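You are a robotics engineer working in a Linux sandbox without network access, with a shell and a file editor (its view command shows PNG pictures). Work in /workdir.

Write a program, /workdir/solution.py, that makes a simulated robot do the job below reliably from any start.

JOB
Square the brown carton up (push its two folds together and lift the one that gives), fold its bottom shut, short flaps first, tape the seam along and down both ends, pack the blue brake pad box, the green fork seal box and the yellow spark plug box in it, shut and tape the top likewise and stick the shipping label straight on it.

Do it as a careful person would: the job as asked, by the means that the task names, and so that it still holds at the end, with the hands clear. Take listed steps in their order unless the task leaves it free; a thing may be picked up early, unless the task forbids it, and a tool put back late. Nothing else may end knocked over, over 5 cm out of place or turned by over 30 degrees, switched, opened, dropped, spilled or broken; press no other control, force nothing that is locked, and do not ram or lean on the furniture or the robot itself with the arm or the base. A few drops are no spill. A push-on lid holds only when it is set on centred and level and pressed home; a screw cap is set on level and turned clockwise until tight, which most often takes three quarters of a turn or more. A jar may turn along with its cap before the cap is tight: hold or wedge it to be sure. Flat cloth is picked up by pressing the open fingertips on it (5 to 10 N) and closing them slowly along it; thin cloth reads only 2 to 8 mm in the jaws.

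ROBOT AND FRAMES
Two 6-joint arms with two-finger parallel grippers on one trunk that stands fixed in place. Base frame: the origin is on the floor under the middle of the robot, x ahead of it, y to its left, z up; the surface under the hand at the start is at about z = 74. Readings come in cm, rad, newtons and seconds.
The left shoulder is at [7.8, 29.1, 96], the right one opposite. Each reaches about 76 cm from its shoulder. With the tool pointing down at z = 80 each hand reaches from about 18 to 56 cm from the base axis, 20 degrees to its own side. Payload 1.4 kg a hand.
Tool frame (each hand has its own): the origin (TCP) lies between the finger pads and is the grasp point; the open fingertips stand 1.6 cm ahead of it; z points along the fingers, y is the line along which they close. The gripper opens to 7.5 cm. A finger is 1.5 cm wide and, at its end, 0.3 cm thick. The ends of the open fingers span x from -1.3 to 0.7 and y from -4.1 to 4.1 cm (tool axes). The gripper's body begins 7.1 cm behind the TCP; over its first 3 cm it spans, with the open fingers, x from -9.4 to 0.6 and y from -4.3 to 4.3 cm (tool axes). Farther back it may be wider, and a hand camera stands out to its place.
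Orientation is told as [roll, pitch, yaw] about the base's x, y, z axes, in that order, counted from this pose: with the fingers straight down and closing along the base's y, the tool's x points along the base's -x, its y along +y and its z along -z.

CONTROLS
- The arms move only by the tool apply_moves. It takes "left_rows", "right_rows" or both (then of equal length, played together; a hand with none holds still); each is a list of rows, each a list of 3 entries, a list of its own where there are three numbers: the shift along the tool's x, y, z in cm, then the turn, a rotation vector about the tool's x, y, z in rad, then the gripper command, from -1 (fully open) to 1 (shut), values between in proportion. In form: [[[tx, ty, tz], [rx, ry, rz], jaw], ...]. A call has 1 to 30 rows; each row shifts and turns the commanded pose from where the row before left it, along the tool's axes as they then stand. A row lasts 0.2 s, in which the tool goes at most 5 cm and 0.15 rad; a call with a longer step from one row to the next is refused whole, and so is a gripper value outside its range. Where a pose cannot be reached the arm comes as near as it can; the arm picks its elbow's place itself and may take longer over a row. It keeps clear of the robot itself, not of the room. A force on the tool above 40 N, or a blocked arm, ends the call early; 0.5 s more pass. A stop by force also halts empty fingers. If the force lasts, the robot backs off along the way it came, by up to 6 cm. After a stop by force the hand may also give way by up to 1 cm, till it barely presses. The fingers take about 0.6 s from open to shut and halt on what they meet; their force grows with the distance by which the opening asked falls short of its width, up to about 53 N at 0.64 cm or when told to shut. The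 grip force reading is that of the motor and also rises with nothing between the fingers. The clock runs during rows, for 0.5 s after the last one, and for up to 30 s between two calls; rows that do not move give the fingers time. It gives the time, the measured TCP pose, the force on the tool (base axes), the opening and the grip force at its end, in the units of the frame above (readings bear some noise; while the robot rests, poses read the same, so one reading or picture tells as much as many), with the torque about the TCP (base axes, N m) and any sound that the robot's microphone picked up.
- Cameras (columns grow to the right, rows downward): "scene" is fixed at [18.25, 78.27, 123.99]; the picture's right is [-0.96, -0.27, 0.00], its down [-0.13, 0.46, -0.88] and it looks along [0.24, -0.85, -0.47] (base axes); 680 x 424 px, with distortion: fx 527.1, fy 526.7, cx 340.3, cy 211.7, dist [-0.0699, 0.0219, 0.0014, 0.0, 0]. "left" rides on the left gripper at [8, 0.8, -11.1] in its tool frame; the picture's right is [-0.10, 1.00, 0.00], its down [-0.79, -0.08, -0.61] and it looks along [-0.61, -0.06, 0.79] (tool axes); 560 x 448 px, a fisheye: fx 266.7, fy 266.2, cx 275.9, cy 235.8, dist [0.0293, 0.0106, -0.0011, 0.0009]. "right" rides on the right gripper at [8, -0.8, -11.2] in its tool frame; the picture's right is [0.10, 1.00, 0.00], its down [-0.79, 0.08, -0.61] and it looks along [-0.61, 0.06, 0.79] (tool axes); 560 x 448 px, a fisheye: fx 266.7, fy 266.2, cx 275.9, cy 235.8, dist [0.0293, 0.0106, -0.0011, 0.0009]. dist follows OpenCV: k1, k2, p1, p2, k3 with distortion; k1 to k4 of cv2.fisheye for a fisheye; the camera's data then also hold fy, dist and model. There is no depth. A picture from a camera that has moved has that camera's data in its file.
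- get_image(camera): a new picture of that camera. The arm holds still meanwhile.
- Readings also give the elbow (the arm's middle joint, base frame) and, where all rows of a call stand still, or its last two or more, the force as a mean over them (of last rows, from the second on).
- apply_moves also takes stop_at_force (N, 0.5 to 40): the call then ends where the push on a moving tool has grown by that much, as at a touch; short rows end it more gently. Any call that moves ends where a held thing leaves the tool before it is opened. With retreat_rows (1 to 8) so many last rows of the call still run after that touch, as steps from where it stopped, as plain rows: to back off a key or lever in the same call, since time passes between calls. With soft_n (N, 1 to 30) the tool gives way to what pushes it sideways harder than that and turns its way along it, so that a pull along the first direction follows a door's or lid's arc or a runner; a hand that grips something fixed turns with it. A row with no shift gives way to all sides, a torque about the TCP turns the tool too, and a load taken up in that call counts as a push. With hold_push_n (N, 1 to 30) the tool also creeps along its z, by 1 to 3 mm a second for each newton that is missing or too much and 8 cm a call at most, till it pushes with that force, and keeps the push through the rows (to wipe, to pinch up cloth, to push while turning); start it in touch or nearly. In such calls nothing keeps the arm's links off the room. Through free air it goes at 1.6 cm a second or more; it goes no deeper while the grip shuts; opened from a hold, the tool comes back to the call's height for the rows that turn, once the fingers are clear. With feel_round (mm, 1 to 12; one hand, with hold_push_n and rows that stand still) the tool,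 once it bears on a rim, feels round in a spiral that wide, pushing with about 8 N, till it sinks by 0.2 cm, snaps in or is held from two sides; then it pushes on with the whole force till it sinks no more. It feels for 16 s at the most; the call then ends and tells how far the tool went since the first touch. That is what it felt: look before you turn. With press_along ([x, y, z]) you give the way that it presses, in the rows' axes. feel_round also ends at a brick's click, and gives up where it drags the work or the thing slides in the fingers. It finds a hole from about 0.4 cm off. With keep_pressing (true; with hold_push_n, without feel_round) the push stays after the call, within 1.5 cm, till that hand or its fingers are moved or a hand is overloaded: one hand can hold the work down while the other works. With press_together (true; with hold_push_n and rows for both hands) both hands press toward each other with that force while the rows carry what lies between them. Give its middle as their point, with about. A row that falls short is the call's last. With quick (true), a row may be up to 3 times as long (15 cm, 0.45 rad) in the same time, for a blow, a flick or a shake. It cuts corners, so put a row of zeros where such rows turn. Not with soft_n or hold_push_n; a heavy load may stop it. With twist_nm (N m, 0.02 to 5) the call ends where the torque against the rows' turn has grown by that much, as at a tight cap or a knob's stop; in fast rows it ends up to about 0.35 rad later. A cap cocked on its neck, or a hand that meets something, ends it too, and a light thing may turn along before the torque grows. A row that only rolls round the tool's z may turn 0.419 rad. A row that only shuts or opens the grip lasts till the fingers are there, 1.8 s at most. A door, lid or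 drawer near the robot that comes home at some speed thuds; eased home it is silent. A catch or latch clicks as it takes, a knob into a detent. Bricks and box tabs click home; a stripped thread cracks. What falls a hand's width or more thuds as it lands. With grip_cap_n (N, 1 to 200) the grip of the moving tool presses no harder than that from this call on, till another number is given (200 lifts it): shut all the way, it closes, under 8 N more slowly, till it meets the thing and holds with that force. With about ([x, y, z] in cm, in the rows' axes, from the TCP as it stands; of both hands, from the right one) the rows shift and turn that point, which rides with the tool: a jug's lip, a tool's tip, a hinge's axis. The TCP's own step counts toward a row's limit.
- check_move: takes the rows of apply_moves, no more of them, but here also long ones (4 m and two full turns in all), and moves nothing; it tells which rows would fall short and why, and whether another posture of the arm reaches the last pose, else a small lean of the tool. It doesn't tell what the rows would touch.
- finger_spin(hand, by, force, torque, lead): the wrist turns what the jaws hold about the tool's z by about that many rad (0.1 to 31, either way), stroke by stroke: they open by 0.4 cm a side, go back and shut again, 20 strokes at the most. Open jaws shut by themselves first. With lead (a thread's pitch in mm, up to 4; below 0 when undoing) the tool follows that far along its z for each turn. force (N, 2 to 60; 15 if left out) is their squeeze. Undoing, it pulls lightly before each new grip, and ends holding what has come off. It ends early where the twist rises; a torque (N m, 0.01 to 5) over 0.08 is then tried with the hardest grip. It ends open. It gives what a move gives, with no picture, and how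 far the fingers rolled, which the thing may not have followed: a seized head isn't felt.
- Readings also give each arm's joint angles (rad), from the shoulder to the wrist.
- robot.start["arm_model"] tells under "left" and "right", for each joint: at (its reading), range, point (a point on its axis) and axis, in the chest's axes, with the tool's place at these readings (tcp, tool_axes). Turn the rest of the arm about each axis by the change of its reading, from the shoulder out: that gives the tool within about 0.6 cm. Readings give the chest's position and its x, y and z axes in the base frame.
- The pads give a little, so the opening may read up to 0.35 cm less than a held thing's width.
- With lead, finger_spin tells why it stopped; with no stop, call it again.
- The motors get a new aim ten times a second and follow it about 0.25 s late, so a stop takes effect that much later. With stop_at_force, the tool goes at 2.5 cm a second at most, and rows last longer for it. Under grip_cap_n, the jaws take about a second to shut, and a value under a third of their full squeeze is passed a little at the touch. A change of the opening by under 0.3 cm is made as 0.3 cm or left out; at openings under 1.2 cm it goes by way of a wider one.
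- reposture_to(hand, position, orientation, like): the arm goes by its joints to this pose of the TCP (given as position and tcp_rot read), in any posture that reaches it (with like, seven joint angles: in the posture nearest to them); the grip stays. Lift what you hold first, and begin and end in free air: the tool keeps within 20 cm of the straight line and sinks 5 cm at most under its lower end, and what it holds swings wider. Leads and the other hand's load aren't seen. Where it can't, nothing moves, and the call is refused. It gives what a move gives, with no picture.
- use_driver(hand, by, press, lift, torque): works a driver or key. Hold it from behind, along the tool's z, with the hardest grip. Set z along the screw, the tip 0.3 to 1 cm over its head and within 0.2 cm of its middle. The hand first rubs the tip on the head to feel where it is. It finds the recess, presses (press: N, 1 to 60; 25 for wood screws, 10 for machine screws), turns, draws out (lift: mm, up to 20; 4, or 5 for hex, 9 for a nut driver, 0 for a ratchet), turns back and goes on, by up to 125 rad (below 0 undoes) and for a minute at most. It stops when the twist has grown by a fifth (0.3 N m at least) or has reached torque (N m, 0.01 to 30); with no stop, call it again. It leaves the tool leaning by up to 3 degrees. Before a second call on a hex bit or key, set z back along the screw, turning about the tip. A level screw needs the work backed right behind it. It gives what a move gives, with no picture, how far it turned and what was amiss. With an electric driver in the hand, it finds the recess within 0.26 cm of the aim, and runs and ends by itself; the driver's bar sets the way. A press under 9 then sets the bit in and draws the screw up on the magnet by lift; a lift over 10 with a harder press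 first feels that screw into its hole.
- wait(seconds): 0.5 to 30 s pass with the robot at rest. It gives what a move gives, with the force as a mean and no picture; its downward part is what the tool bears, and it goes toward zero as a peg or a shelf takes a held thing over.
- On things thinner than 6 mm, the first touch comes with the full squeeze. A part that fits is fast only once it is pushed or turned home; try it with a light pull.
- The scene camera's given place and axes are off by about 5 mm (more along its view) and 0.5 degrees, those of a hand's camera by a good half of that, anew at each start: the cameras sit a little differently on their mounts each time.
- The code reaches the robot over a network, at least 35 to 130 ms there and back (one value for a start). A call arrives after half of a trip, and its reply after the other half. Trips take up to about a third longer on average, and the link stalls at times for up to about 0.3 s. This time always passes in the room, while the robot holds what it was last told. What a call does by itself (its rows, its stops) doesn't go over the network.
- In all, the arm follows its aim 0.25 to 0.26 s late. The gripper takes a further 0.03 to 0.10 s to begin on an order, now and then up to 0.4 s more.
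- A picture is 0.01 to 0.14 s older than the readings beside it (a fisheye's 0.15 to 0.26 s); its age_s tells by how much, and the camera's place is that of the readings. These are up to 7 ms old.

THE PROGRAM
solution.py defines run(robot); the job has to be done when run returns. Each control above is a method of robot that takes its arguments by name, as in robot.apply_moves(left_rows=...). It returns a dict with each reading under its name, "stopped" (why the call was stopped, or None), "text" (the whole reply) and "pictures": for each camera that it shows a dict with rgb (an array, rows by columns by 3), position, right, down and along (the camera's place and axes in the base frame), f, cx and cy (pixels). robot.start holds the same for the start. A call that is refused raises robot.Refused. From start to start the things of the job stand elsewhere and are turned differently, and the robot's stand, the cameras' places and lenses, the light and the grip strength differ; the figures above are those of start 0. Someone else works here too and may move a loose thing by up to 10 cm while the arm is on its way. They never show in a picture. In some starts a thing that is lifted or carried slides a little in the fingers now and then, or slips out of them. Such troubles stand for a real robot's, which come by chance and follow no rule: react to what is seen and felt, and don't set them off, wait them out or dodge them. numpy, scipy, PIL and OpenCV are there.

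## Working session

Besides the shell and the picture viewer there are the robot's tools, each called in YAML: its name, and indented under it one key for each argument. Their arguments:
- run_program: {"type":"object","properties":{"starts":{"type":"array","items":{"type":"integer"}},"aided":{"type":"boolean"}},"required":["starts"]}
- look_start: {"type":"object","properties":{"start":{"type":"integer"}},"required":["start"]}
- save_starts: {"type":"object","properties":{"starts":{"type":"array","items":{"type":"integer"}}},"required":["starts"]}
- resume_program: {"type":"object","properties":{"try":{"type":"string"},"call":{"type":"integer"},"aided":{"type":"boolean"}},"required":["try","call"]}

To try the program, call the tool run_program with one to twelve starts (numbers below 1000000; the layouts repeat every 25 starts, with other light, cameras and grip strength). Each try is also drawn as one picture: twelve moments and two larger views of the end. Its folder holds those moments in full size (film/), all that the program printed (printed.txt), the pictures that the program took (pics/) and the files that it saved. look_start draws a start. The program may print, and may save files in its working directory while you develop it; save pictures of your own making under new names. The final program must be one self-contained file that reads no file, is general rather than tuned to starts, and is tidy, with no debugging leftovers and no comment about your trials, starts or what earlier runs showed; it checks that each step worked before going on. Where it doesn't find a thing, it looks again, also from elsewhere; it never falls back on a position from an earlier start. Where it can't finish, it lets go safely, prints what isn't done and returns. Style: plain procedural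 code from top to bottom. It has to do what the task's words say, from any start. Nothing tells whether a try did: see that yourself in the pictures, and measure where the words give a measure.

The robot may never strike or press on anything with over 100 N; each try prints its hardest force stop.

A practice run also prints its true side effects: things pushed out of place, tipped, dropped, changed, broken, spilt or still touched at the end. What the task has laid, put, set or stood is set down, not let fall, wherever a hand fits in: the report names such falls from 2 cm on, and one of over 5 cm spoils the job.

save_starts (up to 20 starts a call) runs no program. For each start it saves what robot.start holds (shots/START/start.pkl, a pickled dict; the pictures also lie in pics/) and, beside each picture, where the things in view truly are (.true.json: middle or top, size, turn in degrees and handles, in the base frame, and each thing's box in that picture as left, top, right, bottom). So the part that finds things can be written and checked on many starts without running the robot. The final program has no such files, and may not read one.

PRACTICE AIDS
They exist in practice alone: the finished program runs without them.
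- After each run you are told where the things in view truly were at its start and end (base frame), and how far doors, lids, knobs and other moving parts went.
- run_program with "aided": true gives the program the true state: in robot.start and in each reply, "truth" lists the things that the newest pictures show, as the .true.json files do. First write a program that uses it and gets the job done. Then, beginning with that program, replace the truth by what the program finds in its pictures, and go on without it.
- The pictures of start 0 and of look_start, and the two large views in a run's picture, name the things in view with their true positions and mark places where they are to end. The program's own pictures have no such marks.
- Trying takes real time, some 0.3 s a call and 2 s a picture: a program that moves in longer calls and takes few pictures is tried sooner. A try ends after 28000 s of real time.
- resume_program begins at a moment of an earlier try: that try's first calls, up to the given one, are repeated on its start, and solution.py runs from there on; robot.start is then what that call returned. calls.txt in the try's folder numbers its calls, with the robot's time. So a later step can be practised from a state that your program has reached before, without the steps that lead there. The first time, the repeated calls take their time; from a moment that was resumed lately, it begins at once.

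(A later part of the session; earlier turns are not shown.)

```bash
cd /workdir; ls; wc -l src/*.py dev/*.py; cat src/a_geom.py src/b_arm.py
```

```text
L.py
__pycache__
ba.py
ba2.py
ck_a70_1.pkl
ck_cal_1.pkl
cs.py
dev
dry.py
em.py
em2.py
em3.py
em4.py
g1.py
last.sh
mk.sh
mont.py
ov.py
pics
plot.py
pnp.py
r1.py
runs
shots
solution.py
src
start0
t1.py
t2.py
t3.py
t4.py
t5.py
t6.py
t7.py
t8.py
t_cal.py
v
   98 src/a_geom.py
  252 src/b_arm.py
  222 src/c_see.py
   91 src/d_cal.py
   61 src/z_dev.py
   15 dev/e1.py
   46 dev/e2.py
   36 dev/e3.py
   31 dev/e4.py
   23 dev/e5.py
  344 dev/lib.py
   89 dev/model.py
   39 dev/sq.py
   12 dev/th.py
 1359 total
import math
import re

import cv2
import numpy as np
from scipy.spatial.transform import Rotation

HANDS = ("left", "right")
EX, EY, EZ = np.eye(3)
DOWN = np.diag([-1.0, 1.0, -1.0])
rad, deg, norm = math.radians, math.degrees, np.linalg.norm


class Trouble(Exception):
    """A step cannot be done."""


# ---------------------------------------------------------------- geometry
# Lengths are in cm, angles in degrees (joints: radians). A pose is (point, axes);
# a block is (middle, axes, half sizes).

def vec(*a):
    return np.array(a, float)


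def unit(v):
    return np.asarray(v, float) / norm(v, axis=-1, keepdims=True)


def sin(degrees):
    return math.sin(rad(degrees))


def cos(degrees):
    return math.cos(rad(degrees))


def turn(w):
    """Rotation by a rotation vector in degrees."""
    return cv2.Rodrigues(np.radians(np.asarray(w, float)))[0]


def rot(axis, degrees):
    return turn(unit(axis) * degrees)


def turn_of(R):
    return np.degrees(Rotation.from_matrix(R).as_rotvec())


def heading(v):
    return deg(math.atan2(v[1], v[0]))


def wrap(angle, period=360.0):
    return (angle + period / 2) % period - period / 2


def tool(yaw=0.0, pitch=0.0, roll=0.0, side=0.0):
    """Tool axes: fingers down, raised by pitch toward the heading yaw, leant to the left by side, rolled."""
    return rot(EZ, yaw) @ rot(EY, -pitch) @ rot(EX, side) @ rot(EZ, roll) @ DOWN


def at(place, R, point):
    """The pose that puts a point, given in the tool's axes, at a place."""
    return np.asarray(place, float) - R @ np.asarray(point, float), R


def between(a, b, t):
    return a[0] + (b[0] - a[0]) * t, a[1] @ turn(turn_of(a[1].T @ b[1]) * t)


def line(a, b, n):
    return [between(a, b, i / n) for i in range(1, n + 1)]


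def steps(a, b, cm, degrees):
    return max(1, math.ceil(max(norm(b[0] - a[0]) / cm, norm(turn_of(a[1].T @ b[1])) / degrees)))


def depth(origin, dirs, blocks):
    """Distance along each ray to the nearest block (inf where there is none)."""
    best = np.full(len(dirs), np.inf)
    for c, A, s in blocks:
        o, d = (origin - c) @ A, dirs @ A + 1e-12
        t0, t1 = (-s - o) / d, (s - o) / d
        near, far = np.minimum(t0, t1).max(1), np.maximum(t0, t1).min(1)
        best = np.where((near < far) & (near > 0), np.minimum(best, near), best)
    return best


def clearance(points, blocks):
    """Least distance from the points to the blocks (below 0: inside)."""
    least = np.inf
    for c, A, s in blocks:
        d = np.abs((points - c) @ A) - s
        least = min(least, (norm(np.maximum(d, 0), axis=1) + np.minimum(d.max(1), 0)).min())
    return least


# ---------------------------------------------------------------- the arms

LIMITS = np.array([[-2.583, 3.019], [-1.536, 2.059], [0.035, 3.054], [-1.536, 1.536], [0.035, 3.107], [-2.059, 2.059]])
UPPER, FORE, CRANK = 26.4, math.hypot(24.5, 6.0), math.atan2(6.0, 24.5)
STIFFNESS = vec(80, 80, 80, 10, 10, 10)                     # of the motors, N m per rad
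FLEX = np.radians([0.05, 0.045, 0.08, 0.32, 0.6, 0.5])      # behind the motors, rad per N m
BACKLASH = np.radians([0.16, 0.08, 0.04, 0.03, 0.08, 0.09])
SAG = np.radians([0, -0.1, -0.2, 0, 0, 0])
TIP = vec(-0.2, 0, 1.6)
OPEN = 7.5


class S:
    """What the program keeps between its steps."""
    robot = last = None
    cal = {}    # per camera: errors of the arm's base (6), its joints (6) and the camera's mount (6)
    cmd = {}    # pose last commanded, as the motors count it
    aim = {}    # true pose last wanted
    lag = {}    # side of each joint's friction band, -1 to 1
    trim = {}   # joint offsets that make up for what is left of the sag
    push = {}   # force that the hand is to exert, and where (tool axes)
    load = {}   # weight that the hand carries, and where (tool axes)
    gap = {}    # opening last asked for
    white = {}  # tint of the bench in each camera


def side_of(hand):
    return 1 if hand == "left" else -1


def fk(hand, q):
    """Tool pose as the motors count it, and the six joints' points and axes."""
    s = side_of(hand)
    p, R, points, axes = vec(6, 30 * s, 96), np.eye(3), [], []
    for axis, angle, link in zip((-s * EZ, EY, EY, EY, s * EX, s * EZ), np.degrees(q) - (0, 0, 90, 90, 90, 0),
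                                 ((2, 0, 0), (0, 0, UPPER), (24.5, 0, 6), (0, 0, -7.4), (0, 0, 0), (-4.4, 0, -16.63))):
        points.append(p)
        axes.append(R @ axis)
        R = R @ turn(axis * angle)
        p = p + R @ link
    return p, R @ DOWN, np.array(points), np.array(axes)


def ik(hand, p, R):
    """Joint angles for a pose as the motors count it, and their margin to the limits (below 0: out of reach)."""
    s = side_of(hand)
    w = p - R @ vec(4.4, 0, 16.63) - vec(6, 30 * s, 96)
    yaw = math.atan2(w[1], w[0])
    M = rot(EZ, -deg(yaw)) @ R @ DOWN
    pitch, side, roll = math.atan2(M[0, 2], M[2, 2]), -math.asin(np.clip(M[1, 2], -1, 1)), math.atan2(M[1, 0], M[1, 1])
    r, h = math.hypot(w[0], w[1]) - 2 + 7.4 * math.sin(pitch), w[2] + 7.4 * math.cos(pitch)
    d = math.hypot(r, h)
    bend = math.acos(np.clip((d * d - UPPER**2 - FORE**2) / (2 * UPPER * FORE), -1, 1))
    lift = math.atan2(r, h) - math.atan2(FORE * math.sin(bend), UPPER + FORE * math.cos(bend))
    q = vec(-s * yaw, lift, bend + CRANK, pitch - lift - bend - CRANK + math.pi, math.pi / 2 + s * side, s * roll)
    return q, min(np.min(q - LIMITS[:, 0]), np.min(LIMITS[:, 1] - q), (UPPER + FORE - d) / 10)


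def torques(hand, q, force, point):
    """Joint torques (N m) of a force at a point of the tool."""
    p, R, points, axes = fk(hand, q)
    return (np.cross(p + R @ point - points, force) * axes).sum(1) / 100


def weight(hand, q):
    """Joint torques (N m) of the arm's own weight."""
    p, R, points, axes = fk(hand, q)
    masses = [(1.47, points[1:3].mean(0), 2), (0.98, points[2:4].mean(0), 3), (0.47, points[3], 3),
              (0.4, points[4], 4), (0.8, p + R @ vec(-3, 0, -9), 6)]
    return sum((np.cross(c - points, -0.0981 * m * EZ) * axes).sum(1) * (np.arange(6) < n) for m, c, n in masses)


def friction(q):
    """How far each joint trails its aim; it grows with the weight that the joint bears."""
    fore, hand = math.sin(q[1] + q[2] - CRANK), math.sin(q[1] + q[2] + q[3] - math.pi)
    return np.radians([0.38, 0.3 + 0.11 * abs(6.2 * math.sin(q[1]) + 5.2 * fore - 1.1 * hand), 0.8, 0.6 + 0.5 * abs(hand), 0.75, 0.65])


def effort(hand, q, push=None):
    """Joint torques that the hand's push and its load call for."""
    force, point = S.push[hand] if push is None else push
    return torques(hand, q, force, point) + torques(hand, q, S.load[hand][0] * EZ, S.load[hand][1])


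def bent(hand, q):
    """Motor angles plus the give of the parts behind the motors."""
    return q + FLEX * (weight(hand, q) - effort(hand, q)) - BACKLASH * S.lag[hand]


def calibrated(hand, q, cal):
    """True tool pose for joint angles q."""
    p, R = fk(hand, q + np.radians(cal[6:12]))[:2]
    base, tilt = vec(6, 30 * side_of(hand), 96), turn(cal[3:6])
    return base + cal[:3] + tilt @ (p - base), tilt @ R


def solve(hand, goal):
    """Joint angles for a true tool pose, and their margin to the limits."""
    cal = S.cal[hand]
    base, tilt = vec(6, 30 * side_of(hand), 96), turn(cal[3:6])
    q, margin = ik(hand, base + tilt.T @ (goal[0] - cal[:3] - base), tilt.T @ goal[1])
    q = q - np.radians(cal[6:12])
    return q, min(margin, np.min(q - LIMITS[:, 0]), np.min(LIMITS[:, 1] - q))


def reading(hand, reply=None):
    reply = reply or S.last
    return np.array(reply[hand + "_position"], float), Rotation.from_euler("xyz", reply[hand + "_tcp_rot"]).as_matrix() @ DOWN


def joints(hand):
    return bent(hand, ik(hand, *reading(hand))[0])


def pose(hand):
    return calibrated(hand, joints(hand), S.cal[hand])


def where(hand, point=TIP):
    p, R = pose(hand)
    return p + R @ point


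def opening(hand):
    return S.last[hand + "_finger_gap"]


def hand_parts(goal, gap):
    """The hand as convex sets of points: two fingers, the body, the wrist and the camera."""
    def cuts(*rows):
        return np.array([(x, y, z) for z, xs, ys in rows for x in xs for y in ys], float)
    g = gap / 2
    finger = cuts((1.6, (-1.0, 0.6), (g, g + 0.3)), (-1, (-2.6, 0.7), (g, g + 0.75)), (-6.6, (-8.0, 0.7), (g, g + 2.6)))
    parts = [finger, finger * (1, -1, 1), cuts((-7.1, (-9.4, 0.6), (-4.8, 4.8)), (-10.1, (-9.4, 0.6), (-4.8, 4.8))),
             cuts((-10, (-7.4, -1.4), (-3, 3)), (-19.5, (-7.4, -1.4), (-3, 3))),
             cuts((-9.8, (7.3, 10.5), (-2.3, 2.3)), (-13.5, (-1.4, 10.5), (-2.3, 2.3)))]
    return [goal[0] + part @ goal[1].T for part in parts]


def arm_parts(hand):
    """Upper arm, forearm and wrist link as convex sets of points."""
    points = fk(hand, joints(hand) + np.radians(S.cal[hand][6:12]))[2] + S.cal[hand][:3]
    ball = 4.6 * np.vstack([np.eye(3), -np.eye(3), unit(np.array(np.meshgrid(*[(-1, 1)] * 3)).reshape(3, -1).T)])
    return [np.vstack([points[i] + ball, points[i + 1] + ball]) for i in (1, 2, 3)]


# ---------------------------------------------------------------- moving

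def resync(hand):
    """Take the measured pose as the commanded one, as the robot does when it is blocked."""
    S.lag[hand], S.trim[hand], S.push[hand] = np.zeros(6), np.zeros(6), (np.zeros(3), TIP)
    S.cmd[hand], S.aim[hand] = reading(hand), pose(hand)


def begin(robot):
    S.robot, S.last = robot, robot.start
    S.cal["scene"] = np.zeros(18)
    for hand in HANDS:
        S.cal[hand] = np.r_[0, 0, 0, 0, -1.0, np.zeros(13)]
        S.load[hand], S.gap[hand] = (0.0, TIP), min(OPEN, opening(hand))
        resync(hand)


def commands(hand, path, push):
    """Commanded poses for a path of true ones: each joint is aimed past its friction, sag and load."""
    before, (f0, point) = solve(hand, S.aim[hand])[0], S.push[hand]
    f1 = f0 if push is None else np.asarray(push, float)
    solved = [solve(hand, goal) for goal in path]
    if min(margin for _, margin in solved) < 0.005:
        log("REACH", hand, min(zip(solved, path), key=lambda s: s[0][1]))
        raise Trouble(f"a place is out of the {hand} hand's reach")
    out = []
    for i, (q, _) in enumerate(solved):
        S.push[hand] = (f0 + (f1 - f0) * (i + 1) / len(path), point)
        S.lag[hand] = np.clip(S.lag[hand] + (q - before) / rad(0.25), -1, 1)
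        S.trim[hand] = S.trim[hand] * np.exp(-np.abs(q - before) / rad(8))
        before = q
        c = 2 * q - bent(hand, q) + S.lag[hand] * friction(q) + SAG + S.trim[hand] + effort(hand, q) / STIFFNESS
        c = np.clip(c, LIMITS[:, 0] + 0.01, LIMITS[:, 1] - 0.01)
        c[2] = max(c[2], CRANK + 0.12)
        out.append(fk(hand, c)[:2])
    S.aim[hand] = path[-1]
    return out


def play(paths, push=None, gap=None, **options):
    """Run a path of true poses for one hand or both, going over to the given pushes and openings. False if stopped."""
    push, gap = push or {}, gap or {}
    n = max(len(path) for path in paths.values())
    aims = {h: (path + [path[-1]] * n)[:n] for h, path in paths.items()}
    gaps = {h: np.linspace(S.gap[h], gap.get(h, S.gap[h]), n + 1)[1:] for h in paths}
    track = {h: [(S.cmd[h], S.aim[h])] for h in paths}
    cmds = {h: commands(h, aims[h], push.get(h)) for h in paths}
    S.gap.update(gap)
    rows = {h: [] for h in paths}
    for i in range(n):
        k = max(steps(S.cmd[h], cmds[h][i], 4.85, 8.3) for h in paths)
        for h in paths:
            for q, Q in line(S.cmd[h], cmds[h][i], k):
                p, R = S.cmd[h]
                t, w = (R.T @ (q - p)).round(2), np.radians(turn_of(R.T @ Q)).round(3)
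                t, w = t * (norm(t) > 0.045), w * (norm(w) > 0.0025)
                rows[h].append([t.tolist(), w.tolist(), float(1 - 2 * gaps[h][i] / OPEN)])
                S.cmd[h] = (p + R @ t, R @ turn(np.degrees(w)))
                track[h].append((S.cmd[h], aims[h][i]))
    for k in range(0, len(rows[h]), 30):
        S.last = S.robot.apply_moves(**{h + "_rows": r[k:k + 30] for h, r in rows.items()}, **options)
        log_reply()
        if S.last["stopped"]:
            found = re.search(r"row (\d+)", S.last["stopped"])
            end = k + (int(found.group(1)) if found else 30)
            for h in paths:
                if "measured one" in S.last["stopped"]:
                    resync(h)
                else:
                    S.cmd[h], S.aim[h] = min(track[h][k:end + 1], key=lambda t: norm(t[0][0] - reading(h)[0]))
            return False
    return True


def move(v=4.0, n=1, push=None, gap=None, options=None, **goals):
    """Go in a straight line, at v cm a row and in at least n rows."""
    n = max(n, *(steps(S.aim[h], goal, v, min(6.5, 2 + 2 * v)) for h, goal in goals.items()))
    return play({h: line(S.aim[h], goal, n) for h, goal in goals.items()}, push, gap, **(options or {}))


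def swing(gap=None, **goals):
    """Go through free air by the joints."""
    ends = {h: (solve(h, S.aim[h])[0], solve(h, goal)[0]) for h, goal in goals.items()}
    n = max(int(np.abs(b - a).max() / 0.085) + 2 for a, b in ends.values())
    return play({h: [calibrated(h, a + (b - a) * i / n, S.cal[h]) for i in range(1, n)] + [goals[h]] * 2
                 for h, (a, b) in ends.items()}, gap=gap)


def stay(*hands, n=3, push=None, gap=None, **options):
    return play({h: [S.aim[h]] * n for h in hands}, push, gap, **options)


def settle(*hands, tol=0.15, rounds=3):
    """Trim away what the hands have fallen short of their aims."""
    for _ in range(rounds):
        todo = [h for h in hands if norm(pose(h)[0] - S.aim[h][0]) > tol or norm(turn_of(pose(h)[1].T @ S.aim[h][1])) > 6 * tol]
        if not todo:
            return
        for h in todo:
            short = solve(h, S.aim[h])[0] - joints(h)
            off = np.abs(short) > np.radians([0.12, 0.12, 0.15, 0.25, 0.25, 0.5])
            S.trim[h] = np.where(off & (S.lag[h] * np.sign(short) > 0.9), S.trim[h] + 0.8 * short, S.trim[h])
            S.lag[h] = np.where(off, np.sign(short), S.lag[h])
        stay(*todo, n=2)
```

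```bash
cd /workdir; cat src/c_see.py src/d_cal.py src/z_dev.py mk.sh L.py last.sh
```

```text
# ---------------------------------------------------------------- seeing

TABLE = 74.0
CARD = vec(0.19, -0.29)     # the carton's colour: logs of red and of blue over green, beside the bench's


def project(cam, points):
    c = (np.atleast_2d(points) - cam["position"]) @ cam["axes"]
    k = cam["dist"]
    if cam["fisheye"]:
        r = np.hypot(c[:, 0], c[:, 1]) + 1e-9
        t = np.arctan2(r, c[:, 2])
        g = np.minimum(t * (1 + k[0] * t**2 + k[1] * t**4 + k[2] * t**6 + k[3] * t**8), 4) / r
        x, y = c[:, 0] * g, c[:, 1] * g
    else:
        a, b = (c[:, :2] / np.maximum(c[:, 2:], 1.0)).T
        r2 = np.minimum(a * a + b * b, 1.5)
        g = 1 + k[0] * r2 + k[1] * r2**2 + k[4] * r2**3
        x, y = a * g + 2 * k[2] * a * b + k[3] * (r2 + 2 * a * a), b * g + k[2] * (r2 + 2 * b * b) + 2 * k[3] * a * b
    return np.column_stack([cam["f"] * x + cam["cx"], cam["fy"] * y + cam["cy"]])


def rays(cam, px):
    px = np.atleast_2d(np.asarray(px, float))
    x, y = (px[:, 0] - cam["cx"]) / cam["f"], (px[:, 1] - cam["cy"]) / cam["fy"]
    k = cam["dist"]
    if cam["fisheye"]:
        t = r = np.hypot(x, y) + 1e-9
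        for _ in range(8):
            t = r / (1 + k[0] * t**2 + k[1] * t**4 + k[2] * t**6 + k[3] * t**8)
        c = np.column_stack([np.sin(t) * x / r, np.sin(t) * y / r, np.cos(t)])
    else:
        a, b = x, y
        for _ in range(8):
            r2 = a * a + b * b
            g = 1 + k[0] * r2 + k[1] * r2**2 + k[4] * r2**3
            a, b = (x - 2 * k[2] * a * b - k[3] * (r2 + 2 * a * a)) / g, (y - k[2] * (r2 + 2 * b * b) - 2 * k[3] * a * b) / g
        c = unit(np.column_stack([a, b, np.ones_like(a)]))
    return c @ cam["axes"].T


def sample(image, px):
    """The image's values at pixels (any shape by 2); 0 outside it."""
    flat = np.asarray(px, np.float32).reshape(-1, 2)
    rows = np.resize(flat, (len(flat) // 1000 + 1, 1000, 2))
    return cv2.remap(image, rows, None, cv2.INTER_LINEAR).reshape(-1, *image.shape[2:])[:len(flat)].reshape(px.shape[:-1] + image.shape[2:])


def placed(cam, cal, goal=None):
    """The picture with its camera where a calibration puts it (or where it would be with the tool at goal)."""
    p, R = goal or (calibrated(cam["name"], cam["joints"], cal) if cam["name"] in HANDS else (np.zeros(3), np.eye(3)))
    return dict(cam, position=p + R @ (cam["mount"][0] + cal[12:15]), axes=R @ turn(cal[15:18]) @ cam["mount"][1])


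def develop(name, picture):
    """A picture with its camera's true place, its colours beside the bench's, and where the robot does not hide the room."""
    axes = Rotation.from_matrix(np.column_stack([picture[k] for k in ("right", "down", "along")])).as_matrix()
    p, R = reading(name) if name in HANDS else (np.zeros(3), np.eye(3))
    cam = dict(picture, name=name, fisheye=picture.get("model") == "fisheye", mount=(R.T @ (picture["position"] - p), R.T @ axes),
               joints=joints(name) if name in HANDS else None)
    cam = placed(cam, S.cal[name])
    rgb = picture["rgb"].astype(np.float32)
    free = np.ones(rgb.shape[:2], np.uint8)
    for hand in HANDS:
        own = hand == name
        parts = hand_parts(pose(hand), opening(hand))
        for part in parts[:4] if own else parts + arm_parts(hand):
            dense = (part[:, None] + (part[None] - part[:, None]) * np.linspace(0, 0.5, 4)[:, None, None, None]).reshape(-1, 3)
            dense = dense[unit(dense - cam["position"]) @ cam["axes"][:, 2] > 0.1]
            if len(dense):
                cv2.fillConvexPoly(free, cv2.convexHull(project(cam, dense).clip(-3000, 3000).astype(np.int32)), 0)
    if cam["fisheye"]:
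        v, u = np.indices(free.shape)
        free[np.hypot(u - cam["cx"], v - cam["cy"]) > 1.13 * cam["f"]] = 0
    cam["free"] = cv2.erode(free, np.ones((5, 5), np.uint8), borderValue=0).astype(np.float32)
    tint = np.log((rgb[..., [0, 2]] + 10) / (rgb[..., [1]] + 10))
    grey = (rgb[..., 1] > 110) & (rgb.max(2) < 252) & (norm(tint - (0.03, -0.07), axis=2) < 0.17) & (free > 0)
    if grey.sum() > 2000:
        S.white[name] = np.median(tint[grey], axis=0)
    cam["tint"] = tint - S.white.get(name, np.zeros(2, np.float32))
    return cam


def look(name):
    return develop(name, S.robot.get_image(camera=name)["pictures"][name])


def likeness(cam, colour):
    """1 where the picture has this colour, falling to 0 at the bench's grey and as far off in any other way."""
    d = cam["tint"] - np.float32(colour)
    way = unit(colour).astype(np.float32)
    return np.clip(1 - np.hypot(d @ way, 1.5 * (d @ (way[::-1] * np.float32((1, -1))))) / norm(colour), 0, 0.8).astype(np.float32) / 0.8


def edge_samples(blocks, step):
    """Points on the blocks' edges: block number, place in half sizes, and the axis that the edge runs along."""
    out = []
    for k, (_, _, s) in enumerate(blocks):
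        for i in np.flatnonzero(s > 0.6):
            for t in np.linspace(-1, 1, int(2 * s[i] / step) + 3)[1:-1]:
                out += [(k, *np.roll((t, a, b), i), i) for a in (-1, 1) for b in (-1, 1)]
    out = np.array(out)
    return out[:, 0].astype(int), out[:, 1:4], out[:, 4].astype(int)


def edge_points(blocks, samples):
    k, u, i = samples
    c, A, s = (np.array(part) for part in zip(*blocks))
    return c[k] + np.einsum("nij,nj->ni", A[k], u * s[k]), A[k, :, i]


def outline(cam, blocks, points, tangents, hiding=()):
    """Which edge points lie on the blocks' visible outline, with their pixels and outward normals."""
    px = project(cam, points)
    n = unit((project(cam, points + 0.05 * tangents) - px)[:, ::-1] * (1, -1) + 1e-9)
    toward = points - cam["position"]
    i = np.flatnonzero((sample(cam["free"], px) > 0.9) & (unit(toward) @ cam["axes"][:, 2] > 0.2)
                       & (depth(cam["position"], unit(toward), hiding) > norm(toward, axis=1)))
    hit = [np.isfinite(depth(cam["position"], rays(cam, px[i] + k * n[i]), blocks)) for k in (-2.5, -0.08, 0.08, 2.5)]
    way = 1 * (hit[0] & hit[1] & ~hit[2] & ~hit[3]) - 1 * (~hit[0] & ~hit[1] & hit[2] & hit[3])
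    i, way = i[way != 0], way[way != 0]
    return i, px[i], n[i] * way[:, None]


def find_steps(cam, field, px, n, reach):
    """How far along the normals the field falls most, and by how much."""
    s = np.arange(-reach - 3, reach + 3.01, 0.5)
    spots = px[:, None] + s[None, :, None] * n[:, None]
    along = (n[:, ::-1] * (1, -1))[:, None]
    profile = sum(sample(field, spots + k * along) for k in (-1, 0, 1)) / 3
    fall = cv2.filter2D(profile, -1, np.float32([[1, 2, 3, 3, 2, 0, -2, -3, -3, -2, -1]]) / 11) * (sample(cam["free"], spots) > 0.9)
    fall, s = fall[:, 5:-5], s[5:-5]
    k = (fall * (1 - 0.3 * (s / reach) ** 2))[:, 1:-1].argmax(1) + 1
    a, b, c = (fall[np.arange(len(k)), k + d] for d in (-1, 0, 1))
    return s[k] + 0.5 * np.clip((c - a) / (2 * np.maximum(2 * b - a - c, 1e-6)), -1, 1), b


def fit(build, x, prior, spread, fields, reaches=(12, 12, 7, 4, 3, 3), step=1.2, hiding=()):
    """Fit build(x) = (blocks, pictures) to the outlines in the fields. Gives x, and each picture's share of outline met."""
    x, spread = np.array(x, float), np.asarray(spread, float)
    samples = edge_samples(build(x)[0], step)
    for reach in reaches:
        blocks, cams = build(x)
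        points, tangents = edge_points(blocks, samples)
        found, shares = [], []
        for cam, field in zip(cams, fields):
            i, px, n = outline(cam, blocks, points, tangents, hiding)
            off, height = find_steps(cam, field, px, n, reach) if len(i) else (np.zeros(0), np.zeros(0))
            good = height > 0.25
            found.append((i[good], px[good], n[good], off[good]))
            shares.append(np.sum(good & (np.abs(off) < 1.6)) / max(len(i), 12))
        slopes = []
        for d in np.diag(spread * 1e-3):
            blocks, cams = build(x + d)
            points = edge_points(blocks, samples)[0]
            slopes.append(np.concatenate([((project(cam, points[i]) - px) * n).sum(1) for cam, (i, px, n, _) in zip(cams, found)]) / 1e-3)
        J, off = np.array(slopes).T, np.concatenate([f[3] for f in found])
        dx, scale = np.zeros(len(x)), max(0.8, reach / 3)
        for _ in range(4):
            w = 1 / (1 + ((off - J @ dx) / scale) ** 2) ** 2 / scale**2
            dx = np.linalg.solve(J.T @ (w[:, None] * J) + np.eye(len(x)), J.T @ (w * off) + (prior - x) / spread)
        x = x + dx * spread
    return x, np.array(shares)


def plan_view(cams, fields, z, box=(15, 85, -85, 50), cell=0.5):
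    """The fields seen from above on a level plane: the grid's x and y, their mean and where anything was seen."""
    X, Y = np.meshgrid(np.arange(*box[:2], cell), np.arange(*box[2:], cell), indexing="ij")
    points = np.column_stack([X.ravel(), Y.ravel(), np.full(X.size, z)])
    total, seen = np.zeros(X.size), np.zeros(X.size)
    for cam, field in zip(cams, fields):
        px = project(cam, points)
        w = sample(cam["free"], px) * (unit(points - cam["position"]) @ cam["axes"][:, 2] > 0.2)
        total, seen = total + w * sample(field, px), seen + w
    return X, Y, (total / np.maximum(seen, 1e-3)).reshape(X.shape), seen.reshape(X.shape) > 0.5


def best_rectangle(view, size, yaws, rim=2.0):
    """Middle, heading and score (1: perfect) of the rectangle that is most like the field inside and least round it."""
    X, Y, value, seen = view
    cell, evidence = X[1, 0] - X[0, 0], np.where(seen, 2 * value - 1, 0).astype(np.float32)
    r = int((norm(size) / 2 + rim) / cell) + 1
    u, v = np.mgrid[-r:r + 1, -r:r + 1] * cell
    best = (-np.inf,)
    for yaw in yaws:
        out = np.maximum(np.abs(u * cos(yaw) + v * sin(yaw)) - size[0] / 2, np.abs(v * cos(yaw) - u * sin(yaw)) - size[1] / 2)
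        kernel = 1.0 * (out < 0) - 1.0 * ((out > 0) & (out < rim))
        score = cv2.filter2D(evidence, -1, np.float32(kernel / np.abs(kernel).sum()), borderType=cv2.BORDER_CONSTANT)
        k = np.unravel_index(score.argmax(), score.shape)
        best = max(best, (score[k], X[k], Y[k], yaw))
    return vec(*best[1:]), best[0]


# ---------------------------------------------------------------- the carton

LONG, WIDE, BOARD, FLAP = 22.0, 15.0, 0.35, 7.5


def panels(place, square, bottom=(0, 0, 0, 0), top=(0, 0, 0, 0)):
    """Blocks of the front, left, back and right wall, each followed by its bottom and its top flap.
    The carton's x runs from its bottom to its top, its y along the front wall, its z toward the back wall."""
    lean = WIDE * vec(0, -cos(square), sin(square))
    a, b = (LONG * EY - lean) / 2, (-LONG * EY - lean) / 2
    ring, out = [b, a, a + lean, b + lean, b], []
    for i in range(4):
        along = unit(ring[i + 1] - ring[i])
        inward = vec(0, -along[2], along[1])
        middle = (ring[i] + ring[i + 1] - BOARD * inward) / 2
        half, hinge = (WIDE / 2, 4.7) if i % 2 else (LONG / 2, 5.1)
        out.append((middle, np.column_stack([EX, along, inward]), vec(hinge, half, BOARD / 2)))
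        for end, angle in ((-1, bottom[i]), (1, top[i])):
            u, n = end * EX * cos(angle) + inward * sin(angle), end * inward * cos(angle) - EX * sin(angle)
            out.append((middle + end * hinge * EX + u * FLAP / 2, np.column_stack([u, along, n]), vec(FLAP / 2, half - 0.3, BOARD / 2)))
    return [(place[0] + place[1] @ c, place[1] @ A, s) for c, A, s in out]


def lying(x, y, yaw, square):
    """The carton's pose when it lies on its front wall, whose middle is at x, y."""
    R = rot(EZ, yaw)
    return vec(x, y, TABLE + BOARD) + R @ vec(0, -cos(square), sin(square)) * WIDE / 2, R


# ---------------------------------------------------------------- calibration

PARK = {"left": (vec(27, 36, 100), tool(15, 15)), "right": (vec(27, -44, 100), tool(-25, 15))}
ARM_SPREAD = np.r_[[0.8] * 3, [0.3] * 3, [2.5] * 6, [0.25] * 3, [0.35] * 3]


def spot_flat_carton(cams):
    """x, y and heading of the flat carton's front wall, roughly."""
    view = plan_view(cams, [likeness(cam, CARD) for cam in cams], TABLE + 0.8)
    (x, y, yaw), score = best_rectangle(view, (25, 37), range(-40, 41, 4))
    log("flat carton", x, y, yaw, round(float(score), 2))
    return vec(x - 7.5 * sin(yaw), y + 7.5 * cos(yaw), yaw) if score > 0.3 else None


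def survey_poses(hand, cam, flat, count):
    """Tool poses, as unlike each other as can be, from which the hand's camera sees the whole flat carton."""
    rng = np.random.default_rng(0)
    middle, R = lying(*flat, 2)
    rim = middle + np.array([(a * 12.6, b * 18.5, 0) for a in (-1, 0, 1) for b in (-1, -0.5, 0, 0.5, 1) if max(abs(a), abs(b)) == 1]) @ R.T
    options = []
    for _ in range(2500):
        goal = (vec(rng.uniform(26, middle[0] + 10), middle[1] + rng.uniform(-22, 22), rng.uniform(89, 103)),
                tool(rng.uniform(-60, 45) if hand == "left" else rng.uniform(-45, 60), rng.uniform(-10, 50), rng.uniform(-70, 70), rng.uniform(-40, 40)))
        q, margin = solve(hand, goal)
        if margin > 0.2 and q[2] < 2.4 and sample(cam["free"], project(placed(cam, S.cal[hand], goal), rim)).mean() > 0.8:
            options.append((q * (2, 2, 2, 1, 1, 0.6), goal))
    if len(options) < count:
        raise Trouble("the carton cannot be seen from within reach")
    chosen = [0]
    while len(chosen) < count:
        chosen.append(int(np.argmax([min(norm(q - options[k][0]) for k in chosen) for q, _ in options])))
    order, q = [], solve(hand, S.aim[hand])[0] * (2, 2, 2, 1, 1, 0.6)
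    while chosen:
        k = min(chosen, key=lambda k: norm(options[k][0] - q))
        chosen.remove(k)
        q = options[k][0]
        order.append(options[k][1])
    return order


def fit_cameras(cams, flat):
    """Fit the carton's place and the errors of the cameras and of the arms that bear them. Gives the place and the shares met."""
    names = sorted({cam["name"] for cam in cams})
    fields = [likeness(cam, CARD) for cam in cams]
    free = {name: np.arange(12 * (name == "scene"), 18) for name in names}
    ends = np.cumsum([3] + [len(free[name]) for name in names])

    def cal(x, name):
        full, k = np.zeros(18), names.index(name)
        full[free[name]] = x[ends[k]:ends[k + 1]]
        return full

    def build(x):
        return panels(lying(*x[:3], 2), 2), [placed(cam, cal(x, cam["name"])) for cam in cams]

    prior = np.concatenate([flat] + [np.zeros(6) if name == "scene" else np.r_[0, 0, 0, 0, -1.0, np.zeros(13)] for name in names])
    spread = np.concatenate([(5, 5, 5)] + [np.full(6, 0.55) if name == "scene" else ARM_SPREAD for name in names])
    x = np.concatenate([flat] + [S.cal[name][free[name]] for name in names])
    x, shares = fit(build, x, prior, spread, fields, (40, 40, 25, 15, 8, 5, 3, 3), step=1.5)
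    log("calibration", x[:3], shares)
    return x[:3], {name: cal(x, name) for name in names}, shares


def calibrate():
    """Learn where the hands truly are from views of the flat carton. Gives the carton's place."""
    first = [develop(name, S.last["pictures"][name]) for name in HANDS]
    flat = spot_flat_carton(first + [develop("scene", S.last["pictures"]["scene"])])
    for attempt in range(3):
        swing(**PARK)
        if flat is None or attempt:
            flat = spot_flat_carton([look(name) for name in S.cal])
        if flat is None:
            continue
        cams = [look("scene")]
        for hand, cam in zip(HANDS, first):
            for goal in survey_poses(hand, cam, flat, 10):
                swing(**{hand: goal})
                stay(hand)
                cams.append(look(hand))
            swing(**{hand: PARK[hand]})
        flat, cal, shares = fit_cameras(cams, flat)
        if np.sum(shares[1:] < 0.6) <= 1:
            for name in cal:
                q = solve(name, S.aim[name])[0] if name in HANDS else None
                S.cal[name] = cal[name]
                if name in HANDS:
                    S.aim[name] = calibrated(name, q, cal[name])
            return flat
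    raise Trouble("the flat carton was not found")


# ---- development helpers
import pickle, base64
np.set_printoptions(precision=2, suppress=True, linewidth=190)


def log(*a):
    with open('log.txt', 'a') as f:
        print(*a, file=f)


class Counter:
    def __init__(s, robot, n=0):
        s.r, s.n, s.start, s.Refused = robot, n, robot.start, robot.Refused
    def __getattr__(s, k):
        f = getattr(s.r, k)
        def g(*a, **kw):
            s.n += 1
            return f(*a, **kw)
        return g


def log_reply():
    t = [l for l in S.last['text'].split('\n') if not re.match(r'(left_|right_|time|chest|truth|left joints allow|right joints allow)', l) and l.strip()]
    if t or S.last['stopped']:
        log('   !!', getattr(S.robot, 'n', ''), S.last['stopped'] or '', ' | '.join(t)[:420])


def truth(reply=None):
    return {t["name"].replace('brown carton ', ''): t for t in (reply or S.last).get("truth", [])}


def th(tag, hands=HANDS, point=TIP):
    T = truth()
    c = T.get('brown carton') or dict(centre=0, yaw=0, tilt=0)
    ab = lambda k: ''.join(w[0] for w in k.split())[:2]
    log(f'{tag:7s}#{getattr(S.robot, "n", "")}', c['centre'], c['yaw'], c['tilt'], ' '.join(f"{ab(k)}={t['now']:.0f}" for k, t in sorted(T.items(), key=lambda k: k[0].split()[::-1]) if 'now' in t and abs(t['now']) > 0.6 and k not in ('back wall',) and not (k == 'right wall' and 'left wall' in T)),
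        *[f"{h[0].upper()}{where(h, point).round(1)} e{(where(h, point) - S.aim[h][0] - S.aim[h][1] @ point).round(1)} F{np.round(S.last[h + '_contact_force']).astype(int)} g{opening(h):.1f}" for h in hands])
    return (T.get('left wall') or T.get('right wall') or {}).get('now')


def checkpoint(name, **extra):
    st = {k: v for k, v in vars(S).items() if not k.startswith('__') and k not in ('robot', 'last')}
    pickle.dump((S.robot.n, st, extra), open(f'ck_{name}.pkl', 'wb'))
    log('checkpoint', name, 'call', S.robot.n)


def restore(robot):
    n, st, extra = pickle.loads(base64.b64decode(CHECKPOINT))
    for k, v in st.items():
        setattr(S, k, v)
    S.robot, S.last = Counter(robot, n), robot.start
    return extra


def shot(name, tag):
    cam = look(name)
    pickle.dump({k: v for k, v in cam.items() if k not in ('tint',)} | {'free': cam['free'].astype(np.uint8), 'hand': {h: pose(h) for h in HANDS}, 'white': S.white.get(name), 'truth': truth()}, open(f'p_{tag}.pkl', 'wb'))
    cv2.imwrite(f'p_{tag}.png', cam['rgb'][:, :, ::-1])
    return cam
#!/bin/bash
# mk.sh [-c checkpoint.pkl] files...
ck=""; if [ "$1" = "-c" ]; then ck=$2; shift 2; fi
cat src/[a-y]_*.py src/z_dev.py > solution.py
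if [ -n "$ck" ]; then echo "CHECKPOINT = '$(base64 -w0 $ck)'" >> solution.py; python3 -c "import pickle;print('resume at call',pickle.load(open('$ck','rb'))[0])"; fi
cat "$@" >> solution.py; python3 -m py_compile solution.py
import glob, json
for _f in sorted(glob.glob('/workdir/src/*.py')): exec(compile(open(_f).read(), _f, 'exec'))
def log(*a): print(*a)
#!/bin/bash
ls -d /workdir/runs/* | sort | tail -1
```

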